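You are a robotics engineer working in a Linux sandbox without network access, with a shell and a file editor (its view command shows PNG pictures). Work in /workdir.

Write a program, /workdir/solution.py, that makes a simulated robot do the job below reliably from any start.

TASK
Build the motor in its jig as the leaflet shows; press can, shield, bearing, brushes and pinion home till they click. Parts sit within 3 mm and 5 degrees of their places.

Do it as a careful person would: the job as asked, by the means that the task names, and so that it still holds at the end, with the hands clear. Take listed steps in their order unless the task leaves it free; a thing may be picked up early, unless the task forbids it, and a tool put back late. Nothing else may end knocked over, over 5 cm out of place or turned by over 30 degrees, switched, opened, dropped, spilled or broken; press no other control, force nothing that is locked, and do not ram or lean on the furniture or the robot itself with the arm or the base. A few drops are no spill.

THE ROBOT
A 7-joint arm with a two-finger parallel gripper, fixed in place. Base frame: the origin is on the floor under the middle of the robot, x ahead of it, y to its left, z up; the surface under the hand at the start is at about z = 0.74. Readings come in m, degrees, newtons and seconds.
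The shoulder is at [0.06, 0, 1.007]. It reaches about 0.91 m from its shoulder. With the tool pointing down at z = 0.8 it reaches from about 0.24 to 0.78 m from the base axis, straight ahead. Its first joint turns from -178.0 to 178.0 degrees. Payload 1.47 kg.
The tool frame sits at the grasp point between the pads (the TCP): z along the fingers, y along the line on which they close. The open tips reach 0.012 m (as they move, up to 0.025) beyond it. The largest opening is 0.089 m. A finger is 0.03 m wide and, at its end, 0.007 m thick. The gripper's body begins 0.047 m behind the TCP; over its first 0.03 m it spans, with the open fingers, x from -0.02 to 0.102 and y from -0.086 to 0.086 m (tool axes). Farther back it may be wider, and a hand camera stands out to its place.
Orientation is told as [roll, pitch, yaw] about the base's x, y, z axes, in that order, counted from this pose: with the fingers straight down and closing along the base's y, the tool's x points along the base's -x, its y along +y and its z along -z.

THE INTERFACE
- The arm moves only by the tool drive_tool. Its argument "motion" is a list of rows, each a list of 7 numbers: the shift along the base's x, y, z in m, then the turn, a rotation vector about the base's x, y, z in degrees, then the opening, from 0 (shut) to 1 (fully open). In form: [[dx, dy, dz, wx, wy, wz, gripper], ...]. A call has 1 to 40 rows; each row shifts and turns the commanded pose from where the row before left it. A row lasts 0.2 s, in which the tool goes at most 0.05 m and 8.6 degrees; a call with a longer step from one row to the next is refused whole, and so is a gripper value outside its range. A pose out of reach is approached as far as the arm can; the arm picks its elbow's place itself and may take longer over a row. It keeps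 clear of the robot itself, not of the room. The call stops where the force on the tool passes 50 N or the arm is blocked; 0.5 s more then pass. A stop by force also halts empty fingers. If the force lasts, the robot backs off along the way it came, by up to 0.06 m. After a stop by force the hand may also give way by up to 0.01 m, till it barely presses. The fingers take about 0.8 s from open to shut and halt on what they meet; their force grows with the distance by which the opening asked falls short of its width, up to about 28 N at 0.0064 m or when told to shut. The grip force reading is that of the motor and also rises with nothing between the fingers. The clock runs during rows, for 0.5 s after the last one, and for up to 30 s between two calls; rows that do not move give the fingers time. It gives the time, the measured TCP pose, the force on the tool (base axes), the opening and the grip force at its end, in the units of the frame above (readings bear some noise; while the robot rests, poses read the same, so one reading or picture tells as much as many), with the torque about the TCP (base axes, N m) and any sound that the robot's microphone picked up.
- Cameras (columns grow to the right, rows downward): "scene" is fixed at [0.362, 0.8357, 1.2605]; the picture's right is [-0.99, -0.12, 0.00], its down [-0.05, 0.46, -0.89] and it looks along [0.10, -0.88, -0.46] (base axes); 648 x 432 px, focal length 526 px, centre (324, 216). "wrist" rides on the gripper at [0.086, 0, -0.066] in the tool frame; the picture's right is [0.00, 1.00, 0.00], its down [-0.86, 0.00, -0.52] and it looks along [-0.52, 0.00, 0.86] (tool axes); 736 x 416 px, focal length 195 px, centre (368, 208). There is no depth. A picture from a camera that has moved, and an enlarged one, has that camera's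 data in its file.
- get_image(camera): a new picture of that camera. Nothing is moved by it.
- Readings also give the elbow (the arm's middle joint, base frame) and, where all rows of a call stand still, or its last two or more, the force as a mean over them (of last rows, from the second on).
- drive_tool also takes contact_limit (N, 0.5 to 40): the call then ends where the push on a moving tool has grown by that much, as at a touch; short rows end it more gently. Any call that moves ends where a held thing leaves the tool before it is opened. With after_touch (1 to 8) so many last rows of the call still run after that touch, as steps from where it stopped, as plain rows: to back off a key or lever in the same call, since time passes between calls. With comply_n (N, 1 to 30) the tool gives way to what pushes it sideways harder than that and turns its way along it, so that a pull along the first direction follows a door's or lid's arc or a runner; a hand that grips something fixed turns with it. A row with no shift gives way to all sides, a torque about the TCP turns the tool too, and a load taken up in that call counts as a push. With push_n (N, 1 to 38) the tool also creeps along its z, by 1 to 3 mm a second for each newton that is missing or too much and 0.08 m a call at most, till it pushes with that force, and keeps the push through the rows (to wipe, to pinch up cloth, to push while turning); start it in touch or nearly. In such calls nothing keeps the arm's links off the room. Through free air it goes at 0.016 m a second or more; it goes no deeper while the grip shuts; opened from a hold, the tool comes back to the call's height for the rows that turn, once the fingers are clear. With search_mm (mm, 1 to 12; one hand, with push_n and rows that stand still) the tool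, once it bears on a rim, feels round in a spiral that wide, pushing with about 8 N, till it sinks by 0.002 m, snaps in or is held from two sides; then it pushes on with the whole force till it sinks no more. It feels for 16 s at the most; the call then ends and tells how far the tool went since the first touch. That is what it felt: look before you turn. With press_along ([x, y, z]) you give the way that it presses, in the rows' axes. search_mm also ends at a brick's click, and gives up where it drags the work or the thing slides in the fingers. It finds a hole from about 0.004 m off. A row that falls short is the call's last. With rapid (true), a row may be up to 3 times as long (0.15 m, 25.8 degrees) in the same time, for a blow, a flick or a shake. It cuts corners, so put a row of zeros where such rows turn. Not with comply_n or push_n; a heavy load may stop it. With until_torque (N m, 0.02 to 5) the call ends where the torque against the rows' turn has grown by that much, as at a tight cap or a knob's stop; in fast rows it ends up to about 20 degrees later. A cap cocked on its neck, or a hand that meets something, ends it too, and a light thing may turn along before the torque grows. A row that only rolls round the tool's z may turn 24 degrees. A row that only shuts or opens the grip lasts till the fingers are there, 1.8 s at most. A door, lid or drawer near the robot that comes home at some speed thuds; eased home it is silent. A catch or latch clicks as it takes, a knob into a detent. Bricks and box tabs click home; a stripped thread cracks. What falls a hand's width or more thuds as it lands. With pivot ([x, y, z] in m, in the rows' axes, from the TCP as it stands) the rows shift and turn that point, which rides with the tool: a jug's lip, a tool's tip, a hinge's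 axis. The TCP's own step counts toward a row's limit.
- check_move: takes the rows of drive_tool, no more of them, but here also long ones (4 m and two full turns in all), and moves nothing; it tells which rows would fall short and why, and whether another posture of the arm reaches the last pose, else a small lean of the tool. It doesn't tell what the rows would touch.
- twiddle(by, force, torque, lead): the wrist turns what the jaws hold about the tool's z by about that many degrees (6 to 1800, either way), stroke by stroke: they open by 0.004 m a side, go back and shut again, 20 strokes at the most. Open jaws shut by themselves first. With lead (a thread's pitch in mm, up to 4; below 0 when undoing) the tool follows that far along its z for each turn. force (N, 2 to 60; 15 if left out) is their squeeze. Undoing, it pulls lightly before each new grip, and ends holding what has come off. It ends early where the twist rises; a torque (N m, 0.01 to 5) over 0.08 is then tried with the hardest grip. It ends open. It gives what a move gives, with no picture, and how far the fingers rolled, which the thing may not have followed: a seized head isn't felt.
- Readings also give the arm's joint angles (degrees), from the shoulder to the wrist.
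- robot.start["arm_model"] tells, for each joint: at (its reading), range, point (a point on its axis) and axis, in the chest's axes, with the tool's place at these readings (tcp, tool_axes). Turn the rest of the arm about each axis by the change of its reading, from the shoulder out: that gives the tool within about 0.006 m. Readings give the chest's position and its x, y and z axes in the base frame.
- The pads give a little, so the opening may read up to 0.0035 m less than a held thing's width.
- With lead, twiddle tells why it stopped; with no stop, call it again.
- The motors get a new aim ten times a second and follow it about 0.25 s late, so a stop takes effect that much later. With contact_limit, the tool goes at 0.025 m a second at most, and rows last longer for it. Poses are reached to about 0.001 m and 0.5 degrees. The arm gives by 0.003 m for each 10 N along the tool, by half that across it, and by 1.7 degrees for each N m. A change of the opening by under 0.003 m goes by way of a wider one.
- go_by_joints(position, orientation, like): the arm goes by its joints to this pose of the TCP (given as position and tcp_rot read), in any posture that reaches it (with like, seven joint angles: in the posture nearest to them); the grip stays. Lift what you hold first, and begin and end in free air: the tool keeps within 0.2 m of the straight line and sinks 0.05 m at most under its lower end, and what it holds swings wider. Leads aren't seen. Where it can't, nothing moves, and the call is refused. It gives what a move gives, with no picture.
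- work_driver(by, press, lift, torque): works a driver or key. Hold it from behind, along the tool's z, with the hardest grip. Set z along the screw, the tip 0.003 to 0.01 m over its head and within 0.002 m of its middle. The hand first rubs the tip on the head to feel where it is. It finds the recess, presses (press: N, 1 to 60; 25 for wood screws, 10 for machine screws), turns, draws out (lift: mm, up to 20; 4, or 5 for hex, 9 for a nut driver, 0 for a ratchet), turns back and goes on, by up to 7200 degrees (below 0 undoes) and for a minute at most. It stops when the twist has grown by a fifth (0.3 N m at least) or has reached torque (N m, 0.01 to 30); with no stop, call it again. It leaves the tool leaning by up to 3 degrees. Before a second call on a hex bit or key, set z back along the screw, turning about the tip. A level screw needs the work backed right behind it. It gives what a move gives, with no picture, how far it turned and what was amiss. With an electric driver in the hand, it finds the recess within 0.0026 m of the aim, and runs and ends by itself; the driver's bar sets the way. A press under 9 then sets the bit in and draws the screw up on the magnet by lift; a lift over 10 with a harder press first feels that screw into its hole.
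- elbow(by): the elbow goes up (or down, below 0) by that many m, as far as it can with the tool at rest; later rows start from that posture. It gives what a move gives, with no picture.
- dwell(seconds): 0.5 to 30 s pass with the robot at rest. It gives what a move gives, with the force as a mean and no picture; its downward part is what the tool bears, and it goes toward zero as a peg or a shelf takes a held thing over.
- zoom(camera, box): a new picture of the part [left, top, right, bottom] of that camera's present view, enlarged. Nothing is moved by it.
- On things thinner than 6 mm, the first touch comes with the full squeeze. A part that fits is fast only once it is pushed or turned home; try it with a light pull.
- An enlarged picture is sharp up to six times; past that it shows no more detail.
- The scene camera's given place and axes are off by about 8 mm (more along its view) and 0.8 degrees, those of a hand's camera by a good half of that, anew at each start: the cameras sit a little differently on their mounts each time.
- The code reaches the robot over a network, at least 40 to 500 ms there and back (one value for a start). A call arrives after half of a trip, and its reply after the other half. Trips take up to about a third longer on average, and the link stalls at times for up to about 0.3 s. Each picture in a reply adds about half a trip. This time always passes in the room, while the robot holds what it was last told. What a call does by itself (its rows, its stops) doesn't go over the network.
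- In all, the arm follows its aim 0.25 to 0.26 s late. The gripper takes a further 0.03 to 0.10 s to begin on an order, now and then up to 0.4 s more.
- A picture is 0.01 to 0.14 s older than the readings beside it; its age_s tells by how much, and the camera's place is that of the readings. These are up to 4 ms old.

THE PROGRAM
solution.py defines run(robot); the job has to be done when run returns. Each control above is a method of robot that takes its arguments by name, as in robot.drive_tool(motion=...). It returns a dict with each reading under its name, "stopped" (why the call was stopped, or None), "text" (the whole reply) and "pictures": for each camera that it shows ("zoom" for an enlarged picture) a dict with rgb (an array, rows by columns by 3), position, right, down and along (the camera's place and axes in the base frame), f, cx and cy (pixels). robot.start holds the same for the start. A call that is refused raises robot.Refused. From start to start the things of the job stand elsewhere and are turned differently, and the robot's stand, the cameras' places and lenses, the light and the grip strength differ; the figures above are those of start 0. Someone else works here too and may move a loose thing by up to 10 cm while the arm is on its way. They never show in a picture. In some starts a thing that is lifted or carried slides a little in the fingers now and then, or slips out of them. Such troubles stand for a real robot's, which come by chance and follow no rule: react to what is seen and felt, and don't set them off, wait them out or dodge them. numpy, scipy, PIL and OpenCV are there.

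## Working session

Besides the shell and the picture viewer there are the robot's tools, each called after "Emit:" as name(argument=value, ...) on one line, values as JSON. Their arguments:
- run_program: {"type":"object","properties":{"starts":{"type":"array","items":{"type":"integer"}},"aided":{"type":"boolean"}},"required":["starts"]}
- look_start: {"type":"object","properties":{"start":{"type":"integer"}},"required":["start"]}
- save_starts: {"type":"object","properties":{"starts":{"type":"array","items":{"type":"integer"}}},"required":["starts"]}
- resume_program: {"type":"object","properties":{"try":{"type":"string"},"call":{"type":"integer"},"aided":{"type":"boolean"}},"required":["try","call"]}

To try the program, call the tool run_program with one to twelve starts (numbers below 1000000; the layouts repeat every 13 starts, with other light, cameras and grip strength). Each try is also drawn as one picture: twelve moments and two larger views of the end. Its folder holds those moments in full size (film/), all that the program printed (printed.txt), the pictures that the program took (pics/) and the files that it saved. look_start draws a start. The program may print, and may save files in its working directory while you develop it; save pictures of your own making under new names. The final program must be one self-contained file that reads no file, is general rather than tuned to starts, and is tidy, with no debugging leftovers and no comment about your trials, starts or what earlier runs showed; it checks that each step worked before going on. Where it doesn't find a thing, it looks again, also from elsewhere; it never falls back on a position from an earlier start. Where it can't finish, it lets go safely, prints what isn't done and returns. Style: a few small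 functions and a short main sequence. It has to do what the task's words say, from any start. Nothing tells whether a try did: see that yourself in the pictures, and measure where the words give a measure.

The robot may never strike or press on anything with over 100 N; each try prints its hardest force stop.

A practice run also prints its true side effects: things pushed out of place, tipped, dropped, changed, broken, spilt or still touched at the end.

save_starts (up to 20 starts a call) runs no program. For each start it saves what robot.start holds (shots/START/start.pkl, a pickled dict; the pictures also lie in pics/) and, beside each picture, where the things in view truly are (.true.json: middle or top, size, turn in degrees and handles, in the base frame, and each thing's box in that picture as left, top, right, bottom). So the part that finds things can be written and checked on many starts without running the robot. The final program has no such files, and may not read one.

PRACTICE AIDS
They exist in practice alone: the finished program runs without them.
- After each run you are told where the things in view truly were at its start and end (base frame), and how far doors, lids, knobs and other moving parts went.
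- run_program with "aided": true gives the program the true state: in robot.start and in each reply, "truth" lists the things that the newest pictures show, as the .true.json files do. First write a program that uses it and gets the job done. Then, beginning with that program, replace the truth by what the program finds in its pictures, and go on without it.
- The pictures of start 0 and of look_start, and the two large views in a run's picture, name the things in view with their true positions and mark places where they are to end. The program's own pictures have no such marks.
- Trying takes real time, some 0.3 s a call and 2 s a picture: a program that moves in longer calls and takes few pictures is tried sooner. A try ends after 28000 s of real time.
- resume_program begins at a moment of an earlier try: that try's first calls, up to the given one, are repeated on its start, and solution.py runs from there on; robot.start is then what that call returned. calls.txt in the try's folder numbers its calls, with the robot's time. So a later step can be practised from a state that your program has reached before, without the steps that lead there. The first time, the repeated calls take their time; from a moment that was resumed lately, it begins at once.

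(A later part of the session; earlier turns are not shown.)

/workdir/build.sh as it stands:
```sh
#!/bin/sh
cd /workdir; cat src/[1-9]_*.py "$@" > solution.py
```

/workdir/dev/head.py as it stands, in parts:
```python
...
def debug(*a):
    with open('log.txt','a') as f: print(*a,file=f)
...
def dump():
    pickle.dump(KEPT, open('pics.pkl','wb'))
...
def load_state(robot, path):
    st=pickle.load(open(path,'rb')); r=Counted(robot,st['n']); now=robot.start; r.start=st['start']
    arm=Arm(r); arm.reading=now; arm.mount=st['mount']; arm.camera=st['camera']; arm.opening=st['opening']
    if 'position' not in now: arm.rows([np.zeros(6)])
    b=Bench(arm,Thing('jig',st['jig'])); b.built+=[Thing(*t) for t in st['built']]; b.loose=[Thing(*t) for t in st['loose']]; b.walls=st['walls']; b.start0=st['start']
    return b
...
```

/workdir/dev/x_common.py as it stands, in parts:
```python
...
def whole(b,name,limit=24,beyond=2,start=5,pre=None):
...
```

```bash
cd /workdir && cat src/6_steps.py dev/head.py dev/x_common.py dev/tail_x.py dev/show.py dev/common.py
```

```text
# ---------------------------------------------------------------- handling

# Each part's height in the jig, the turn that leaves it as good, and the length of its way in.
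SEATS = {"cap": (20, 180, 15), "armature": (22, 15, 44), "can": (53.6, 360, 105),
         "spacer": (112, 15, 46), "shield": (108.5, 90, 50), "bearing": (121.5, 15, 37),
         "pinion": (137.5, 30, 21)}
IN_HAND = (2, 0.3, 2, 0.5, 3, 2)


def seats(bench, name):
    """The poses in which the part is home, and the way out from there."""
    front = bench.jig.pose @ turn(z=-90)
    if name == "brush":
        side = turn(z=180 * (2 - bench.spare("brush")))
        pose = front @ side @ shift(45.9, 0, 42.1) @ turn(y=-90)
        return [pose @ turn(z=angle) for angle in range(0, 360, 90)], -20 * pose[:3, 2]
    height, period, way = SEATS[name]
    poses = [front @ shift(z=height) @ turn(z=angle) for angle in range(0, 360, period)]
    return poses, np.array([0.0, 0.0, way])


def travel(bench, goal, held=None):
    """Take the hand over everything to a pose; held is what it holds, in the tool's frame."""
    arm, room = bench.arm, Room(bench)
    ends = [room.raised(pose, arm.width, held) for pose in (arm.tool, goal)]
    first, last = arm.chain.solve(ends[0], loosely=True), arm.chain.solve(ends[1], loosely=True)
    if first is None or last is None:
        raise Trouble("a pose is out of reach")
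    count = int(max(np.abs(last - first).max() / 5.5, norm(gap(*ends)[:3]) / 24)) + 2
    path = [arm.chain.forward(joints)[0] for joints in np.linspace(first, last, count)[1:-1]]
    lifts = [0, *(room.raised(pose, arm.width, held)[2, 3] - pose[2, 3] for pose in path), 0]
    path = [shift(z=max(lifts[k:k + 3])) @ pose for k, pose in enumerate(path)]
    stopped = arm.drive(ends[0], *path, ends[1], goal, pace=35)
    if stopped:
        raise Trouble(f"a move was {stopped}")


def vantages(bench, thing):
    """Free poses from which the camera sees a thing's side, with their azimuths."""
    arm, room = bench.arm, Room(bench)
    for (distance, slant, off_axis), aside in itertools.product(
            ((200, 45, 12), (260, 50, 0), (300, 58, -8)), (50, -50, 135, -135, 90, -90, 0, 155, -155)):
        azimuth = heading(thing.middle) + aside
        tool = arm.aimed(thing.middle, distance, azimuth, slant, off_axis)
        if min(*room.round_hand(tool, arm.width, 65), room.round_arm(tool)) > 10:
            yield azimuth, tool


def study(bench, thing):
    """Look at a cap or can from its sides till slots or label tell which way it faces."""
    views, tried, blockers = [], [], bench.others(thing)
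    for azimuth, tool in vantages(bench, thing):
        if any(abs((azimuth - other + 180) % 360 - 180) < 60 for other in tried):
            continue
        travel(bench, tool)
        views, tried = [bench.arm.look(thing.skin, 15), *views], tried + [azimuth]
        found, fit = locate([thing], views, reach=5, blockers=blockers)
        keep(views[0], [found], "study")
        if fit < least_fit(thing.name):
            raise Trouble(f"the {thing.name} is no longer where it was")
        turns = [found.at(found.pose @ turn(z=angle)) for angle in (0, thing.shape.period)]
        proofs = [sum((view.support(one, blockers) - 0.35).sum() for view in views) for one in turns]
        debug("study", thing.name, round(azimuth), round(fit, 2), np.array(proofs))
        if abs(proofs[0] - proofs[1]) > 8:
            thing.pose = turns[np.argmax(proofs)].pose
            return
    raise Trouble(f"it cannot be seen which way the {thing.name} faces")


def take(bench, thing, tool):
    """Grip a part with the tool at this pose; returns it in the tool's frame."""
    arm, width, hold = bench.arm, WIDTHS[thing.name], inv(tool) @ thing.pose
    arm.grip(width + PLAY)
    above = shift(z=thing.skin[:, 2].max() - bench.level + 18) @ tool
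    travel(bench, above)
    view = arm.look(thing.skin, 12)
    found, fit = locate([thing], [view], reach=5, blockers=bench.others(thing))
    keep(view, [found], "pregrasp")
    debug("pregrasp", thing.name, round(fit, 2), gap(thing.pose, found.pose))
    if fit < least_fit(thing.name) or norm(found.middle - thing.middle) > 4:
        raise Trouble(f"the {thing.name} is no longer where it was")
    thing.pose, tool = found.pose, found.pose @ inv(hold)
    arm.settle(shift(z=above[2, 3] - tool[2, 3]) @ tool)
    if arm.drive(tool, pace=5, contact_limit=8):
        raise Trouble(f"the fingers met something on their way to the {thing.name}")
    debug("down", gap(tool, arm.tool))
    arm.settle(tool)
    debug("settled", gap(tool, arm.tool))
    held = thing.at(inv(arm.tool) @ thing.pose)
    held.pose[1, 3] -= held.middle[1]
    arm.grip(0)
    debug("grip", round(arm.width, 2), arm.reading["grasp_force"], gap(tool, arm.tool), arm.reading["wrist_force"])
    if not -4.5 < arm.width - width < 1.5:
        raise Trouble(f"the {thing.name} is not in the fingers")
    bench.loose.remove(thing)
    return held


import pickle, time
np.set_printoptions(suppress=True, precision=2, linewidth=200)
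KEPT = []
def debug(*a):
    with open('log.txt','a') as f: print(*a,file=f)
def keep(v, things, name):
    KEPT.append(dict(name=name, rgb=v.rgb, f=v.f, cx=v.centre[0]+.5, cy=v.centre[1]+.5, position=v.given[:3,3]/1000, right=v.given[:3,0], down=v.given[:3,1], along=v.given[:3,2], tool=v.tool, width=v.width, mount=inv(v.given)@v.pose, things=[(t.name,t.pose) for t in things]))
def dump():
    pickle.dump(KEPT, open('pics.pkl','wb'))
class Counted:
    def __init__(s, robot, n=0): s.r=robot; s.n=n; s.start=robot.start; s.Refused=robot.Refused
    def __getattr__(s, k):
        if k in('r','n'): raise AttributeError(k)
        def f(**a):
            out=getattr(s.r,k)(**a); s.n+=1
            if out.get('stopped'): debug(f'   [{s.n}] STOP',out['stopped'][:150])
            for l in out.get('text','').split('\n'):
                if any(w in l.lower() for w in('sound','click','thud')): debug(f'   [{s.n}] SOUND',l,[ (k,v) for k,v in out.items() if 'sound' in k])
            return out
        return f
def save_state(b, tag):
    r=b.arm.robot
    st=dict(n=r.n,jig=b.jig.pose,built=[(t.name,t.pose) for t in b.built[1:]],loose=[(t.name,t.pose) for t in b.loose],walls=b.walls,mount=b.arm.mount,camera=b.arm.camera,start={k:v for k,v in b.start0.items()},opening=b.arm.opening)
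    pickle.dump(st,open(f'state_{tag}.pkl','wb')); debug('STATE',tag,r.n)
def load_state(robot, path):
    st=pickle.load(open(path,'rb')); r=Counted(robot,st['n']); now=robot.start; r.start=st['start']
    arm=Arm(r); arm.reading=now; arm.mount=st['mount']; arm.camera=st['camera']; arm.opening=st['opening']
    if 'position' not in now: arm.rows([np.zeros(6)])
    b=Bench(arm,Thing('jig',st['jig'])); b.built+=[Thing(*t) for t in st['built']]; b.loose=[Thing(*t) for t in st['loose']]; b.walls=st['walls']; b.start0=st['start']
    return b
def fresh(robot):
    arm=Arm(Counted(robot)); b=Bench(arm,calibrate(arm)); b.start0=robot.start
    debug('jig',gap(np.eye(4),b.jig.pose))
    for p in b.spots[:4]: b.survey(p)
    save_state(b,'survey'); return b
def F(arm): return np.array(arm.reading['wrist_force'])

TILTS={'armature':(45,40,50),'brush':(12,)}
MATE={'cap':'jig','armature':'cap','brush':'cap','can':'armature','spacer':'armature','shield':'armature','bearing':'armature','pinion':'armature'}
def fetch(b,name):
    for k in range(3):
        try: return fetch1(b,name)
        except Trouble as t: debug('TROUBLE',t); b.arm.drive(shift(z=150)@b.arm.tool)
def fetch1(b,name):
    t=[t for t in b.loose if t.name==name][0]
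    b.arm.grip(89); G,way=seats(b,name)
    for t in [t for t in b.survey(t.middle) if t.name==name]:
        if name in('cap','can'): study(b,t)
        p=plan(b,t,lambda h:G,way,TILTS.get(name,(0,15,30,45)))
        if p: break
    tool,goal=p
    held=take(b,t,tool)
    return held,goal,way
def sight(b,held,mate,tag):
    arm=b.arm; part=held.at(arm.tool@held.pose)
    view=arm.look(np.vstack([part.skin,part.skin-(0,0,25)]),8)
    ray=held.middle-(arm.camera@arm.mount)[:3,3]
    axes=arm.tool@shift(*held.middle)@turn(y=np.degrees(np.arctan2(ray[0],ray[2])))
    f,s=locate([part],[view],(2,.4,.15,.5,1,.7),reach=4,blockers=b.built,axes=axes)
    f2,s2=locate([part],[view],(5,.4,5,.5,5,.7),reach=8,blockers=b.built,axes=axes); debug('  loose',round(s2,2),gap(held.pose,inv(arm.tool)@f2.pose))
    m,s2=locate([mate],[view],(2,2,.5,1.5,1.5,2) if mate.name=='armature' else (2,2,.3,.2,.2,2),reach=3,blockers=[f]+b.others(mate),axes=mate.pose)
    keep(view,[f,m],tag)
    h=held.at(inv(arm.tool)@f.pose)
    debug(tag,held.name,round(s,2),gap(held.pose,h.pose),mate.name,round(s2,2),gap(mate.pose,m.pose))
    return h,m
def creep(b,held,goal,way,limit,step=1.0,beyond=4):
    """small steps with force log"""
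    arm=b.arm; u=-np.array(way)/norm(way); f0=F(arm)
    for k in range(40):
        st=arm.rows([np.r_[u*step,0,0,0]]+[np.zeros(6)]*2)
        e=gap(goal,arm.tool@held.pose); f=np.array(arm.reading.get('mean force',F(arm)))-f0
        debug('  creep',e,f,round(arm.width,1))
        if st or -f@u>limit or e[:3]@u>beyond or norm(f)>limit+10: break

def whole(b,name,limit=24,beyond=2,start=5,pre=None):
    arm=b.arm
    for k in range(3):
        held,goal,way=fetch(b,name)
        mate=[t for t in b.built if t.name==MATE[name]][0]
        hover=shift(*way)@goal@inv(held.pose)
        try: travel(b,hover,held); break
        except Trouble as t:
            debug('LOST',t,arm.tool[:3,3]); b.loose.append(held.at(arm.tool@held.pose)); arm.drive(shift(z=130)@arm.tool)
    arm.settle(hover); debug('hover',gap(hover,arm.tool))
    held,m=sight(b,held,mate,'hover')
    if name in('brush','armature','can'): goal=shift(*(m.pose-b.jig.pose)[:2,3],0)@goal if name!='can' else shift(*(b.built[1].pose-b.jig.pose)[:2,3],0)@goal
    else: goal=shift(*(m.pose-b.jig.pose)[:2,3],0)@goal
    arm.settle(shift(*way)@goal@inv(held.pose))
    arm.drive(shift(*way/norm(way)*start)@goal@inv(held.pose),pace=3,contact_limit=5)
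    debug('in',gap(goal,arm.tool@held.pose),F(arm))
    creep(b,held,goal,way,limit,1.0,beyond)
    held,m=sight(b,held,mate,'home')
    part=held.at(arm.tool@held.pose)
    debug('part',gap(goal,part.pose))
    arm.grip(WIDTHS[name]+PLAY); b.built.append(part)
    debug('opened',gap(goal,arm.tool@held.pose))
    out=way/norm(way)*20
    arm.drive(shift(*out)@arm.tool,shift(*out+(0,0,20))@arm.tool)
    v=arm.look(part.skin,10); p,s=locate([part],[v],(3,3,3,2,2,3),reach=8,blockers=b.others(part)); keep(v,[p],'after')
    debug('after',round(s,2),gap(goal,p.pose)); part.pose=goal
    arm.drive(shift(z=120)@arm.tool)
    save_state(b,name)

def run(robot):
    try:
        b=load_state(robot,'/workdir/runs/011_start1/state_armature.pkl'); arm=b.arm
        b.built[-1].pose=b.built[-2].pose@shift(z=2.3)
        for name in ('brush','brush'): whole(b,name)
    finally: dump()
exec(open('/workdir/dev/common.py').read())
# show.py run names(comma) [first] [count] [cols]
run=sys.argv[1]; names=sys.argv[2].split(','); a=int(sys.argv[3]) if len(sys.argv)>3 else 0; n=int(sys.argv[4]) if len(sys.argv)>4 else 12
cols=int(sys.argv[5]) if len(sys.argv)>5 else 3
Q=[q for q in load(run) if q['name'] in names]; print(len(Q)); Q=Q[a:][:n]
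sheet([overlay(mkview(q),things(q),2) for q in Q],cols,1500//cols,int(1500//cols*.66))
import pickle,glob,numpy as np,sys,time
src=''.join(open(f).read() for f in sorted(glob.glob('/workdir/src/[1-9]_*.py')))
src+=open("/workdir/dev/head.py").read()
exec(compile(src,'/workdir/solution.py','exec'))
from PIL import Image
np.set_printoptions(suppress=True,precision=2,linewidth=200)
def mkview(q,mount=None): return View(q,q.get('mount',np.eye(4)) if mount is None else mount,q['tool'],q['width'])
def overlay(v,things,k=2,blockers=None,crop=None):
    im=cv2.resize(v.rgb,None,fx=k,fy=k,interpolation=cv2.INTER_CUBIC); allp=[]
    for t in things:
        bl=[b for b in (things if blockers is None else blockers) if b is not t]
        p,n=v.edges(t,bl)
        if len(p)==0: continue
        px=(v.project(carry(t.pose,p))+.5)*k-.5; su=v.support(t,bl); allp.append(px)
        for q,s in zip(px,su): cv2.circle(im,(int(q[0]*16),int(q[1]*16)),20,(0,255,0) if s>.4 else (255,255,0) if s>0 else (255,0,255),-1,cv2.LINE_AA,4)
    if crop and allp:
        a=np.vstack(allp); lo=(a.min(0)-crop).clip(0).astype(int); hi=(a.max(0)+crop).astype(int); im=im[lo[1]:hi[1],lo[0]:hi[0]]
    return im
def sheet(ims,cols=3,w=500,h=None,path='/tmp/a.png'):
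    h=h or int(w*416/736); out=[]
    for im in ims:
        f=min(w/im.shape[1],h/im.shape[0]); im=cv2.resize(im,None,fx=f,fy=f,interpolation=cv2.INTER_AREA if f<1 else cv2.INTER_CUBIC)[:h,:w]
        c=np.zeros((h,w,3),np.uint8); c[:im.shape[0],:im.shape[1]]=im; out.append(c)
    while len(out)%cols: out.append(out[0]*0)
    Image.fromarray(np.vstack([np.hstack(out[i:i+cols]) for i in range(0,len(out),cols)])).save(path)
def load(run): return pickle.load(open(f'/workdir/runs/{run}/pics.pkl','rb'))
def things(q): return [Thing(n,p) for n,p in q['things']]
```

```bash
cd /workdir && ls . runs runs/015_start1 runs/015_start1/film | head -100; cat runs/015_start1/calls.txt | tail -30; grep -v '  id ' runs/015_start1/log.txt | tail -70
```

```text
.:
build.sh
dev
exp.py
lib0.py
lib1.py
pics
runs
shots
solution.py
src
start0

runs:
002_start0
003_start0
004_start1
005_start10
006_start10
007_start0
007_start1
007_start11
007_start12
007_start2
007_start3
007_start4
007_start5
007_start6
007_start7
007_start8
007_start9
008_start0
008_start5
008_start6
008_start9
009_start1
009_start10
009_start11
009_start12
009_start2
009_start3
009_start4
009_start7
009_start8
010_start0
010_start12
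011_start1
012_start1
013_start1
014_start1
015_start1

runs/015_start1:
calls.txt
film
film.png
log.txt
pics
pics.pkl
printed.txt
solution.py
state_brush.pkl

runs/015_start1/film:
00_201s.png
01_216s.png
02_228s.png
03_241s.png
04_254s.png
05_269s.png
06_299s.png
07_316s.png
08_334s.png
09_353s.png
10_372s.png
11_379s.png
226 340.8 s drive_tool
227 342.1 s drive_tool
228 343.4 s drive_tool
229 344.7 s drive_tool
230 346.0 s drive_tool
231 347.3 s drive_tool
232 348.6 s drive_tool
233 349.9 s drive_tool
234 351.2 s drive_tool
235 352.6 s drive_tool
236 353.9 s drive_tool
237 355.3 s drive_tool
238 356.6 s drive_tool
239 357.9 s drive_tool
240 359.2 s drive_tool
241 360.5 s drive_tool
242 361.8 s drive_tool
243 363.1 s drive_tool
244 364.4 s drive_tool
245 365.7 s drive_tool
246 367.0 s drive_tool
247 368.3 s drive_tool
248 369.6 s drive_tool
249 370.9 s drive_tool
250 372.2 s drive_tool
251 372.4 s zoom
252 374.8 s drive_tool
253 376.3 s drive_tool
254 376.5 s zoom
255 378.8 s drive_tool
  creep [ 0.73 -5.14  1.3  -0.24  0.23 -0.15] [-0.08 -4.48  1.02] 14.7
  creep [ 0.44 -4.24  1.3  -0.24  0.23 -0.25] [ 0.25 -5.53  1.65] 14.7
  creep [ 0.44 -3.88  1.29 -0.34  0.23 -0.25] [-0.08 -6.55  1.36] 14.7
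  creep [ 0.44 -3.78  1.29 -0.34  0.23 -0.25] [-0.26 -6.55  1.37] 14.7
  creep [ 0.6  -3.48  1.09 -0.34  0.33 -0.23] [-1.67 -7.5   1.79] 14.7
  creep [ 0.54 -3.12  1.18 -0.44  0.23 -0.35] [-0.06 -8.09  1.47] 14.7
  creep [ 0.2  -0.88  1.19 -0.34  0.33 -0.23] [-0.69 -7.55  1.43] 14.7
  creep [ 0.54  0.52  1.19 -0.34  0.23 -0.25] [-0.07 -7.01  1.54] 14.7
  creep [ 0.24  1.22  1.29 -0.34  0.23 -0.35] [ 0.1  -8.23  1.28] 14.7
  creep [ 0.24  1.22  1.29 -0.34  0.23 -0.35] [-0.25 -9.2   1.5 ] 14.7
  creep [ 0.3   1.28  1.28 -0.44  0.33 -0.33] [ -1.72 -10.46   2.11] 14.7
  creep [ 0.34  1.32  1.29 -0.34  0.23 -0.25] [ -1.33 -11.69   2.33] 14.7
  creep [ 0.28  1.32  1.29 -0.34  0.14 -0.37] [  0.05 -12.99   1.75] 14.7
  creep [ 0.24  1.32  1.29 -0.34  0.23 -0.35] [ -1.14 -13.48   1.93] 14.7
  creep [ 0.25  1.38  1.38 -0.44  0.23 -0.45] [ -1.46 -15.48   2.54] 14.7
  creep [ 0.16  1.34  1.48 -0.54  0.23 -0.55] [ -1.86 -17.15   2.71] 14.7
  creep [ 0.22  1.44  1.48 -0.54  0.33 -0.53] [ -2.6  -18.65   2.9 ] 14.7
  creep [ 0.16  1.41  1.57 -0.64  0.23 -0.65] [ -1.57 -19.24   2.49] 14.7
  creep [ 0.12  1.41  1.57 -0.64  0.33 -0.63] [ -2.42 -20.66   3.19] 14.7
  creep [ 0.13  1.47  1.66 -0.74  0.33 -0.73] [ -2.75 -22.35   3.19] 15.2
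  creep [ 0.34  1.53  1.86 -0.83  0.33 -0.83] [ -2.34 -23.86   3.1 ] 15.2
  creep [ 0.3   1.63  1.96 -0.83  0.43 -0.81] [ -3.34 -24.92   4.09] 15.2
  loose 0.73 [-0.09  0.01  0.28 -0.06 -0.15  0.04]
home brush 0.73 [ 0.07  0.    0.13 -0.05 -0.11  0.03] cap 0.17 [-0.28 -0.83 -0.04  0.04  0.02 -1.1 ]
part [ 0.29  1.59  1.82 -0.73  0.49 -0.83]
opened [ 0.29  1.29  1.32 -0.73  0.49 -0.83]
after 0.78 [ 0.12  0.37  1.43  0.99 -0.62 -0.58]
STATE brush 203
pregrasp brush 0.82 [ 1.12  0.78 -0.01 -0.06 -0.    0.15]
down [-0.35 -0.75 -0.82  0.18 -0.07  0.35]
settled [-0.25 -0.15 -0.12 -0.3   0.22 -0.16]
grip 14.9 27.6 [-0.35 -0.15 -0.12 -0.3   0.22 -0.16] [0.4, -0.8, 0.1]
hover [-0.28  0.24 -0.04  0.02 -0.18  0.26]
  loose 0.76 [ 1.33 -0.36 -1.21 -0.13  0.43  0.23]
hover brush 0.7 [-0.01 -0.5  -0.01 -0.05 -0.01  0.  ] cap 0.33 [ 0.11  0.57 -0.07 -0.02  0.    0.04]
   [223] STOP stopped in row 6: the force on the tool changed by as much as was asked; the commanded pose now lies on the row's line, as far along as the tool got
in [ 0.11 10.03  0.76  0.11  0.06 -0.09] [ 0.  -1.  -0.4]
  creep [ 0.01 10.43  0.76  0.11  0.06  0.01] [-0.02  0.83  0.72] 14.9
  creep [ 0.41  9.57  0.75  0.21  0.06 -0.09] [-0.56  2.21  0.52] 14.9
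  creep [ 0.21  8.57  1.05  0.21  0.06 -0.09] [-0.72  3.31  0.42] 14.9
  creep [ 0.51  7.77  0.95  0.21  0.06 -0.09] [-1.11  3.23  0.28] 14.9
  creep [ 0.27  6.23  0.96  0.11  0.16 -0.11] [-2.04  3.36  0.96] 14.9
  creep [ 0.27  5.73  0.96  0.11  0.16 -0.11] [-1.7   2.92  1.44] 14.9
  creep [ 0.31  5.21  0.85  0.31  0.06 -0.09] [-1.2   3.76  0.57] 14.9
  creep [ 0.37  4.81  0.85  0.31  0.16 -0.11] [-2.27  4.28  0.57] 14.9
  creep [0.12 4.45 1.04 0.41 0.06 0.01] [-1.38  5.56 -0.29] 14.9
  creep [ 0.06  3.99  1.03  0.51 -0.03  0.13] [-0.57  6.29  0.71] 14.9
  creep [ 0.36  3.49  1.03  0.51 -0.03  0.13] [-1.84  7.23  0.9 ] 14.9
  creep [ 0.3   3.02  1.13  0.61 -0.13  0.15] [-0.29  8.22  0.47] 14.9
  creep [ 0.31  2.82  1.03  0.61 -0.13  0.25] [0.22 8.92 0.03] 14.9
  creep [ 0.36 -0.41  1.13  0.51 -0.03  0.13] [-0.42  7.1   0.67] 14.9
  creep [ 0.36 -0.41  1.13  0.51 -0.03  0.13] [-0.92  7.31  0.49] 14.9
  creep [ 0.2  -1.21  1.13  0.51 -0.13  0.15] [ 0.35  7.08 -0.54] 14.9
  creep [ 0.2  -1.38  1.43  0.61 -0.13  0.15] [0.   8.62 0.12] 14.9
  creep [ 0.2  -1.38  1.63  0.61 -0.13  0.15] [0.37 9.08 0.15] 14.9
  creep [ 0.11 -1.4   1.91  0.81 -0.13  0.25] [-0.21 10.48  0.08] 14.9
  creep [ 0.1  -1.52  2.3   1.01 -0.13  0.25] [-0.52 11.83 -0.18] 14.9
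  creep [ 0.1  -1.52  2.4   1.01 -0.13  0.25] [ 0.23 12.1  -0.06] 14.9
  creep [ 0.31 -1.82  2.3   1.01 -0.13  0.35] [-0.93 13.27  0.25] 14.9
  creep [ 0.25 -1.97  2.78  1.41 -0.23  0.47] [-0.41 15.38  0.56] 14.9
  creep [ 0.25 -1.91  2.69  1.31 -0.23  0.47] [-0.23 16.05  1.36] 14.9
  creep [-0.05 -1.87  2.78  1.41 -0.23  0.47] [-0.79 17.46  1.26] 14.9
  creep [-0.01 -1.87  2.78  1.41 -0.33  0.49] [-0.69 17.27  1.28] 14.9
  creep [ 0.06 -2.25  3.76  1.71 -0.23  0.57] [-0.68 19.06  0.16] 14.9
  loose 0.74 [-0.53 -0.01  1.05 -0.05 -1.53  0.02]
home brush 0.73 [-0.07 -0.02 -0.16 -0.1   0.39  0.05] cap 0.28 [-1.43  3.86 -0.19 -0.07 -0.02  0.09]
part [ 0.04 -2.29  3.93  2.1  -0.33  0.53]
opened [ 0.13 -1.81  4.12  2.3  -0.34  0.33]
after 0.78 [ 0.1   0.45  2.71  2.78 -0.6   0.37]
STATE brush 255
```

View /workdir/start0/pics/000_scene.png

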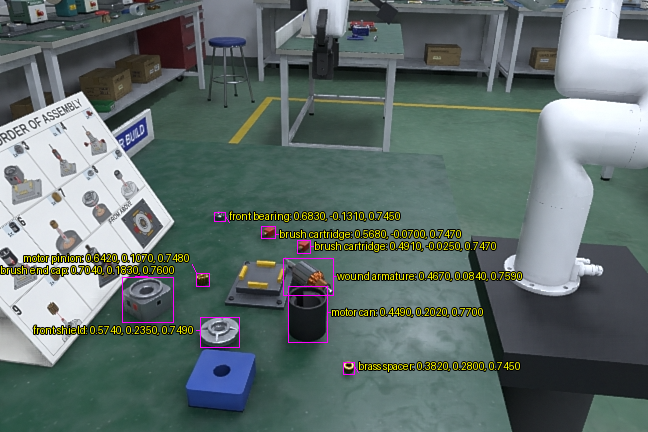

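```bash
cd /workdir && ls runs/002_start0 runs/002_start0/pics runs/003_start0 runs/003_start0/pics pics | head -100; cat runs/015_start1/printed.txt | tail -20; cat shots/1/pics/*scene*.true.json | head -80
```

```text
pics:
all.png
leaf.png
m1.png
m2.png
m3.png
o.png

runs/002_start0:
a_zoom.png
b_zoom.png
c_zoom.png
calls.txt
d_zoom.png
f_wrist.png
film
film.png
g_zoom.png
pics
printed.txt
solution.py

runs/002_start0/pics:
000_scene.json
000_scene.png
000_wrist.json
000_wrist.png
001_zoom.json
001_zoom.png
002_zoom.json
002_zoom.png
003_zoom.json
003_zoom.png
004_zoom.json
004_zoom.png
006_wrist.json
006_wrist.png
007_zoom.json
007_zoom.png

runs/003_start0:
L0.png
L1.png
L2.png
L3.png
L4.png
L5.png
calls.txt
film
film.png
pics
printed.txt
solution.py

runs/003_start0/pics:
000_scene.json
000_scene.png
000_wrist.json
000_wrist.png
002_zoom.json
002_zoom.png
003_zoom.json
003_zoom.png
004_zoom.json
004_zoom.png
005_zoom.json
005_zoom.png
006_zoom.json
006_zoom.png
007_zoom.json
007_zoom.png
{"time_s": 0.0, "things": [{"name": "brush end cap", "centre": [0.457, 0.281, 0.76], "size": [0.056, 0.056, 0.04], "yaw": -123.0, "tilt": 0, "foot_top_z": [0.74, 0.78], "box": [221, 239, 257, 271]}, {"name": "wound armature", "centre": [0.662, 0.245, 0.759], "size": [0.037, 0.037, 0.13], "yaw": -165.0, "tilt": 90, "foot_top_z": [0.74, 0.777], "box": [320, 227, 378, 251]}, {"name": "brass spacer", "centre": [0.506, -0.155, 0.745], "size": [0.014, 0.014, 0.01], "yaw": 3.0, "tilt": 0, "foot_top_z": [0.74, 0.749], "box": [446, 348, 458, 361]}, {"name": "motor can", "centre": [0.425, 0.067, 0.77], "size": [0.057, 0.057, 0.06], "yaw": 136.0, "tilt": 0, "foot_top_z": [0.74, 0.8], "box": [269, 264, 311, 320]}, {"name": "front shield", "centre": [0.675, 0.088, 0.749], "size": [0.057, 0.057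, 0.019], "yaw": -140.0, "tilt": 0, "foot_top_z": [0.74, 0.759], "box": [396, 257, 431, 276]}, {"name": "front bearing", "centre": [0.381, 0.174, 0.745], "size": [0.022, 0.022, 0.011], "yaw": -145.0, "tilt": 0, "foot_top_z": [0.74, 0.751], "box": [219, 286, 235, 298]}, {"name": "brush cartridge", "centre": [0.607, 0.007, 0.747], "size": [0.015, 0.015, 0.031], "yaw": 13.0, "tilt": 90, "foot_top_z": [0.74, 0.755], "box": [407, 284, 429, 298]}, {"name": "brush cartridge", "centre": [0.586, -0.087, 0.747], "size": [0.015, 0.015, 0.031], "yaw": -2.0, "tilt": 90, "foot_top_z": [0.74, 0.755], "box": [446, 309, 468, 325]}, {"name": "motor pinion", "centre": [0.547, 0.045, 0.748], "size": [0.019, 0.019, 0.016], "yaw": 100.0, "tilt": 0, "foot_top_z": [0.74, 0.756], "box": [363, 285, 376, 299]}]}
```

View /workdir/runs/015_start1/film.png

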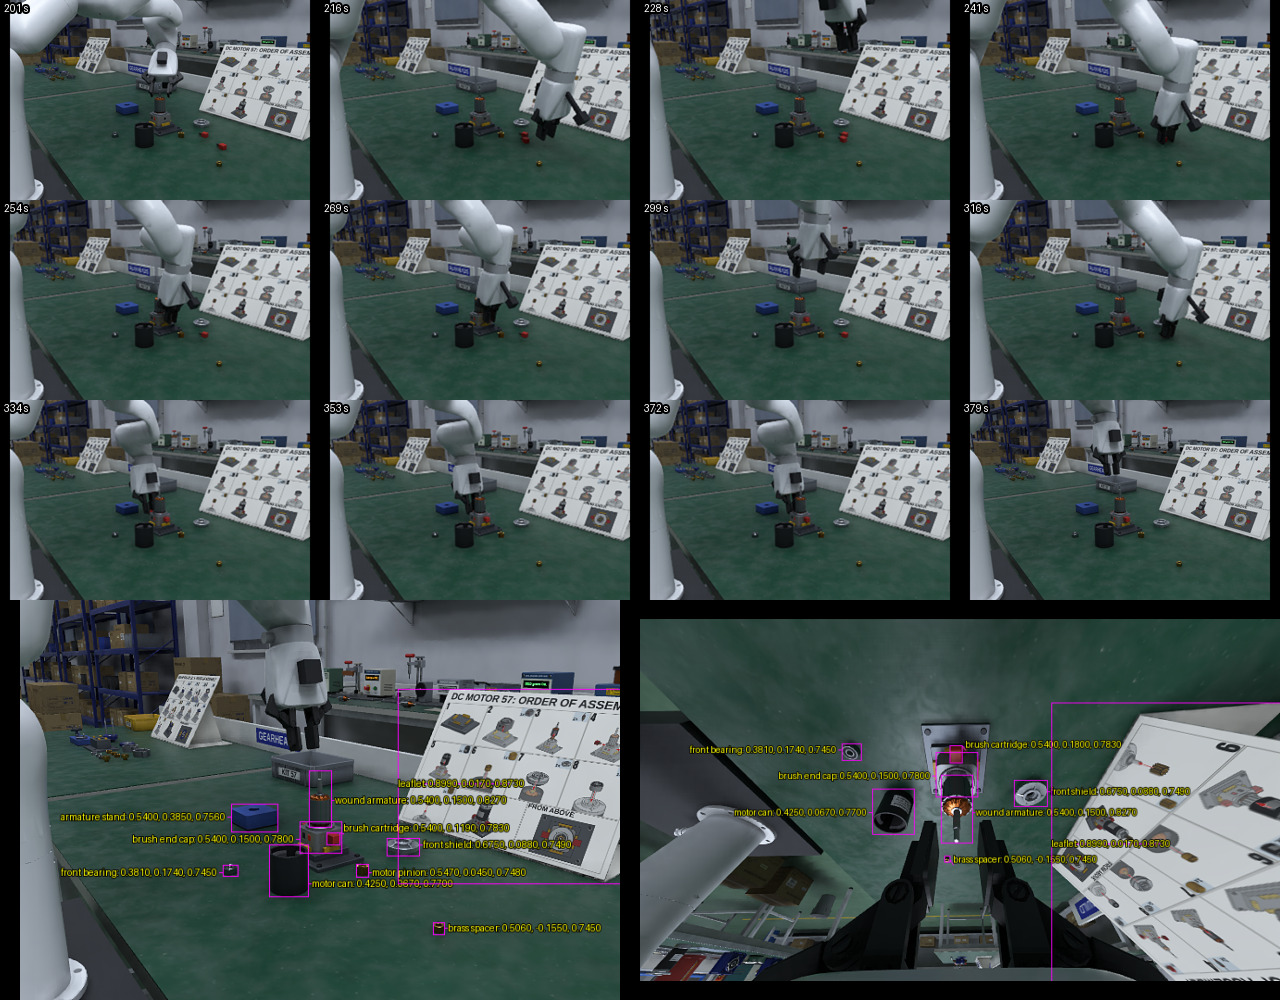

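View /workdir/pics/leaf.png

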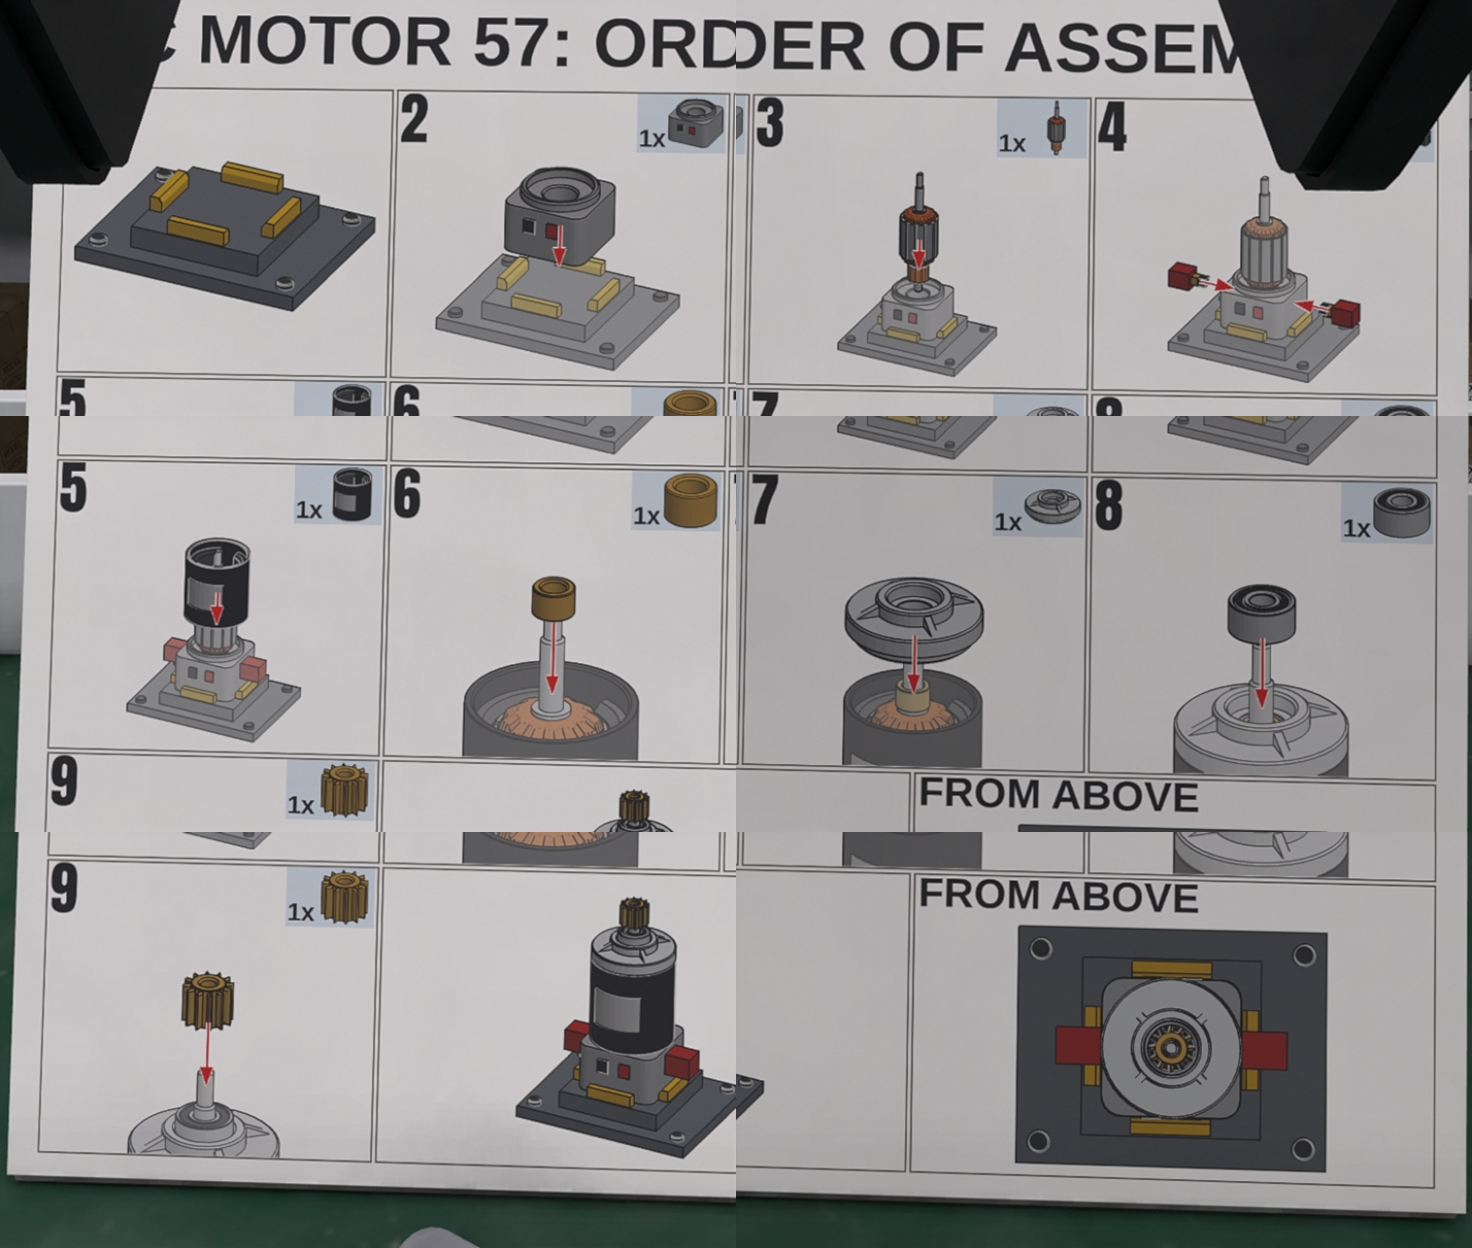

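```bash
cd /workdir && python3 dev/show.py 015_start1 hover,home,after 0 6 3
```

```text
6
```

View /tmp/a.png

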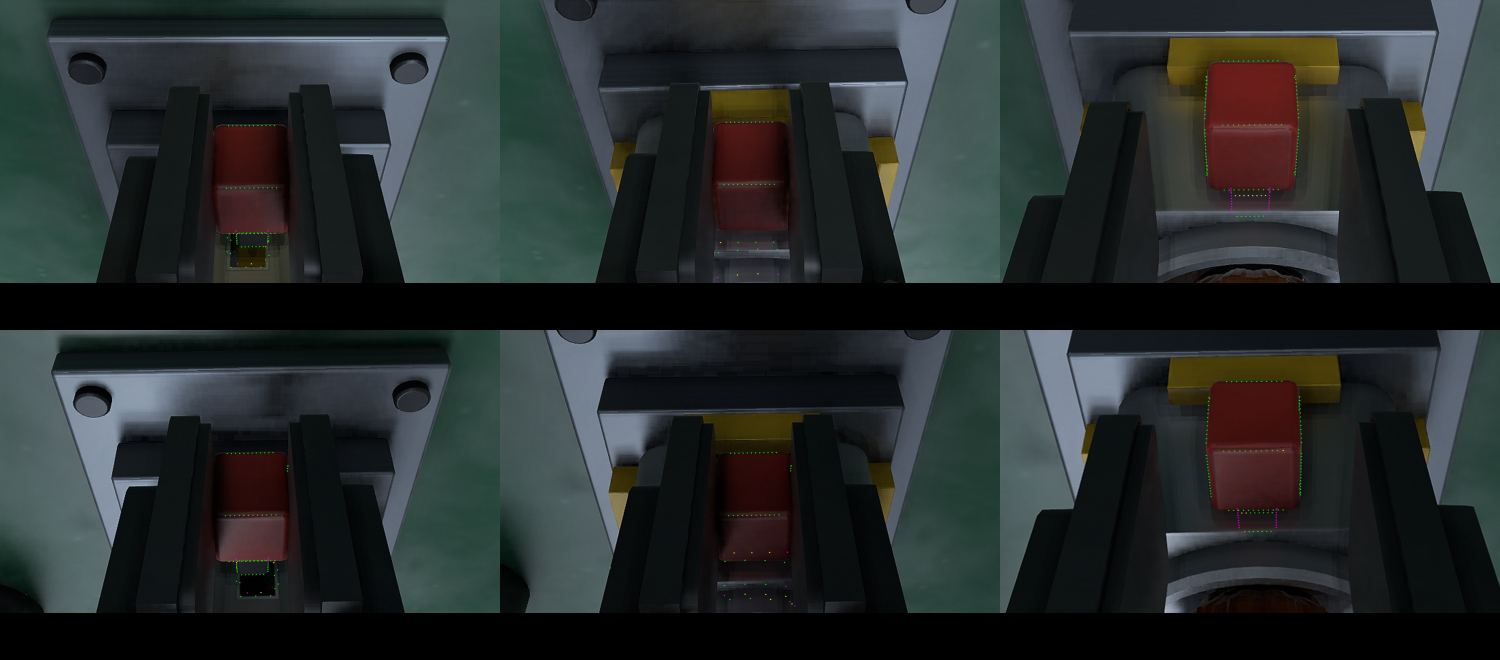

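```bash
cd /workdir && python3 - <<'E'
import re
s=open('dev/head.py').read()
s=s.replace("""            for l in out.get('text','').split('\\n'):
                if any(w in l.lower() for w in('sound','click','thud')): debug(f'   [{s.n}] SOUND',l,[ (k,v) for k,v in out.items() if 'sound' in k])
""","""            extra={k:v for k,v in out.items() if k not in ('clock','position','tcp_rot','wrist_force','ft_torque','width','grasp_force','joint angles','elbow','chest position','chest axes','stopped','text','pictures','mean force','truth')}
            if extra: debug(f'   [{s.n}] EXTRA',extra)
            with open('texts.txt','a') as f: print(s.n,k,repr(out.get('text','')),file=f)
""")
open('dev/head.py','w').write(s)
E
cat > dev/tail_x.py <<'E'

def run(robot):
    try:
        b=load_state(robot,'/workdir/runs/015_start1/state_brush.pkl'); arm=b.arm
        whole(b,'can',limit=34,beyond=3,start=14)
    finally: dump()
E
./build.sh dev/head.py dev/x_common.py dev/tail_x.py; head -5 runs/015_start1/calls.txt
```

```text
1 4.4 s go_by_joints
2 5.7 s drive_tool
3 5.9 s zoom
4 9.3 s go_by_joints
5 10.6 s drive_tool
```

Emit:
resume_program(try="015_start1", call=255)

```text
start 1: the program ran to its end; ended at 481 s after 61 calls; force stops 0; side effects: none; picture: runs/016_start1/film.png
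truly, at the start (base frame, m): brush end cap middle [0.457, 0.281, 0.76], turned -123.0 degrees; wound armature middle [0.662, 0.245, 0.759], turned -165.0 degrees; brass spacer middle [0.506, -0.155, 0.745], turned 3.0 degrees; motor can middle [0.425, 0.067, 0.77], turned 136.0 degrees; front shield middle [0.675, 0.088, 0.749], turned -140.0 degrees; front bearing middle [0.381, 0.174, 0.745], turned -145.0 degrees; brush cartridge middle [0.607, 0.007, 0.747], turned 13.0 degrees; brush cartridge middle [0.586, -0.087, 0.747], turned -2.0 degrees; motor pinion middle [0.547, 0.045, 0.748], turned 100.0 degrees
truly, at the end (base frame, m): brush end cap middle [0.54, 0.15, 0.78], turned 90.0 degrees; wound armature middle [0.54, 0.15, 0.827], turned -47.0 degrees; brass spacer middle [0.506, -0.155, 0.745], turned 3.0 degrees; motor can middle [0.54, 0.15, 0.824], turned -88.0 degrees; front shield middle [0.675, 0.088, 0.749], turned -140.0 degrees; front bearing middle [0.381, 0.174, 0.745], turned -145.0 degrees; brush cartridge middle [0.54, 0.18, 0.783], turned -180.0 degrees; brush cartridge middle [0.54, 0.119, 0.783], turned 0.0 degrees; motor pinion middle [0.547, 0.045, 0.748], turned 100.0 degrees; armature stand middle [0.54, 0.385, 0.756], turned -90.0 degrees; leaflet middle [0.899, 0.017, 0.873], turned -86.0 degrees
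```

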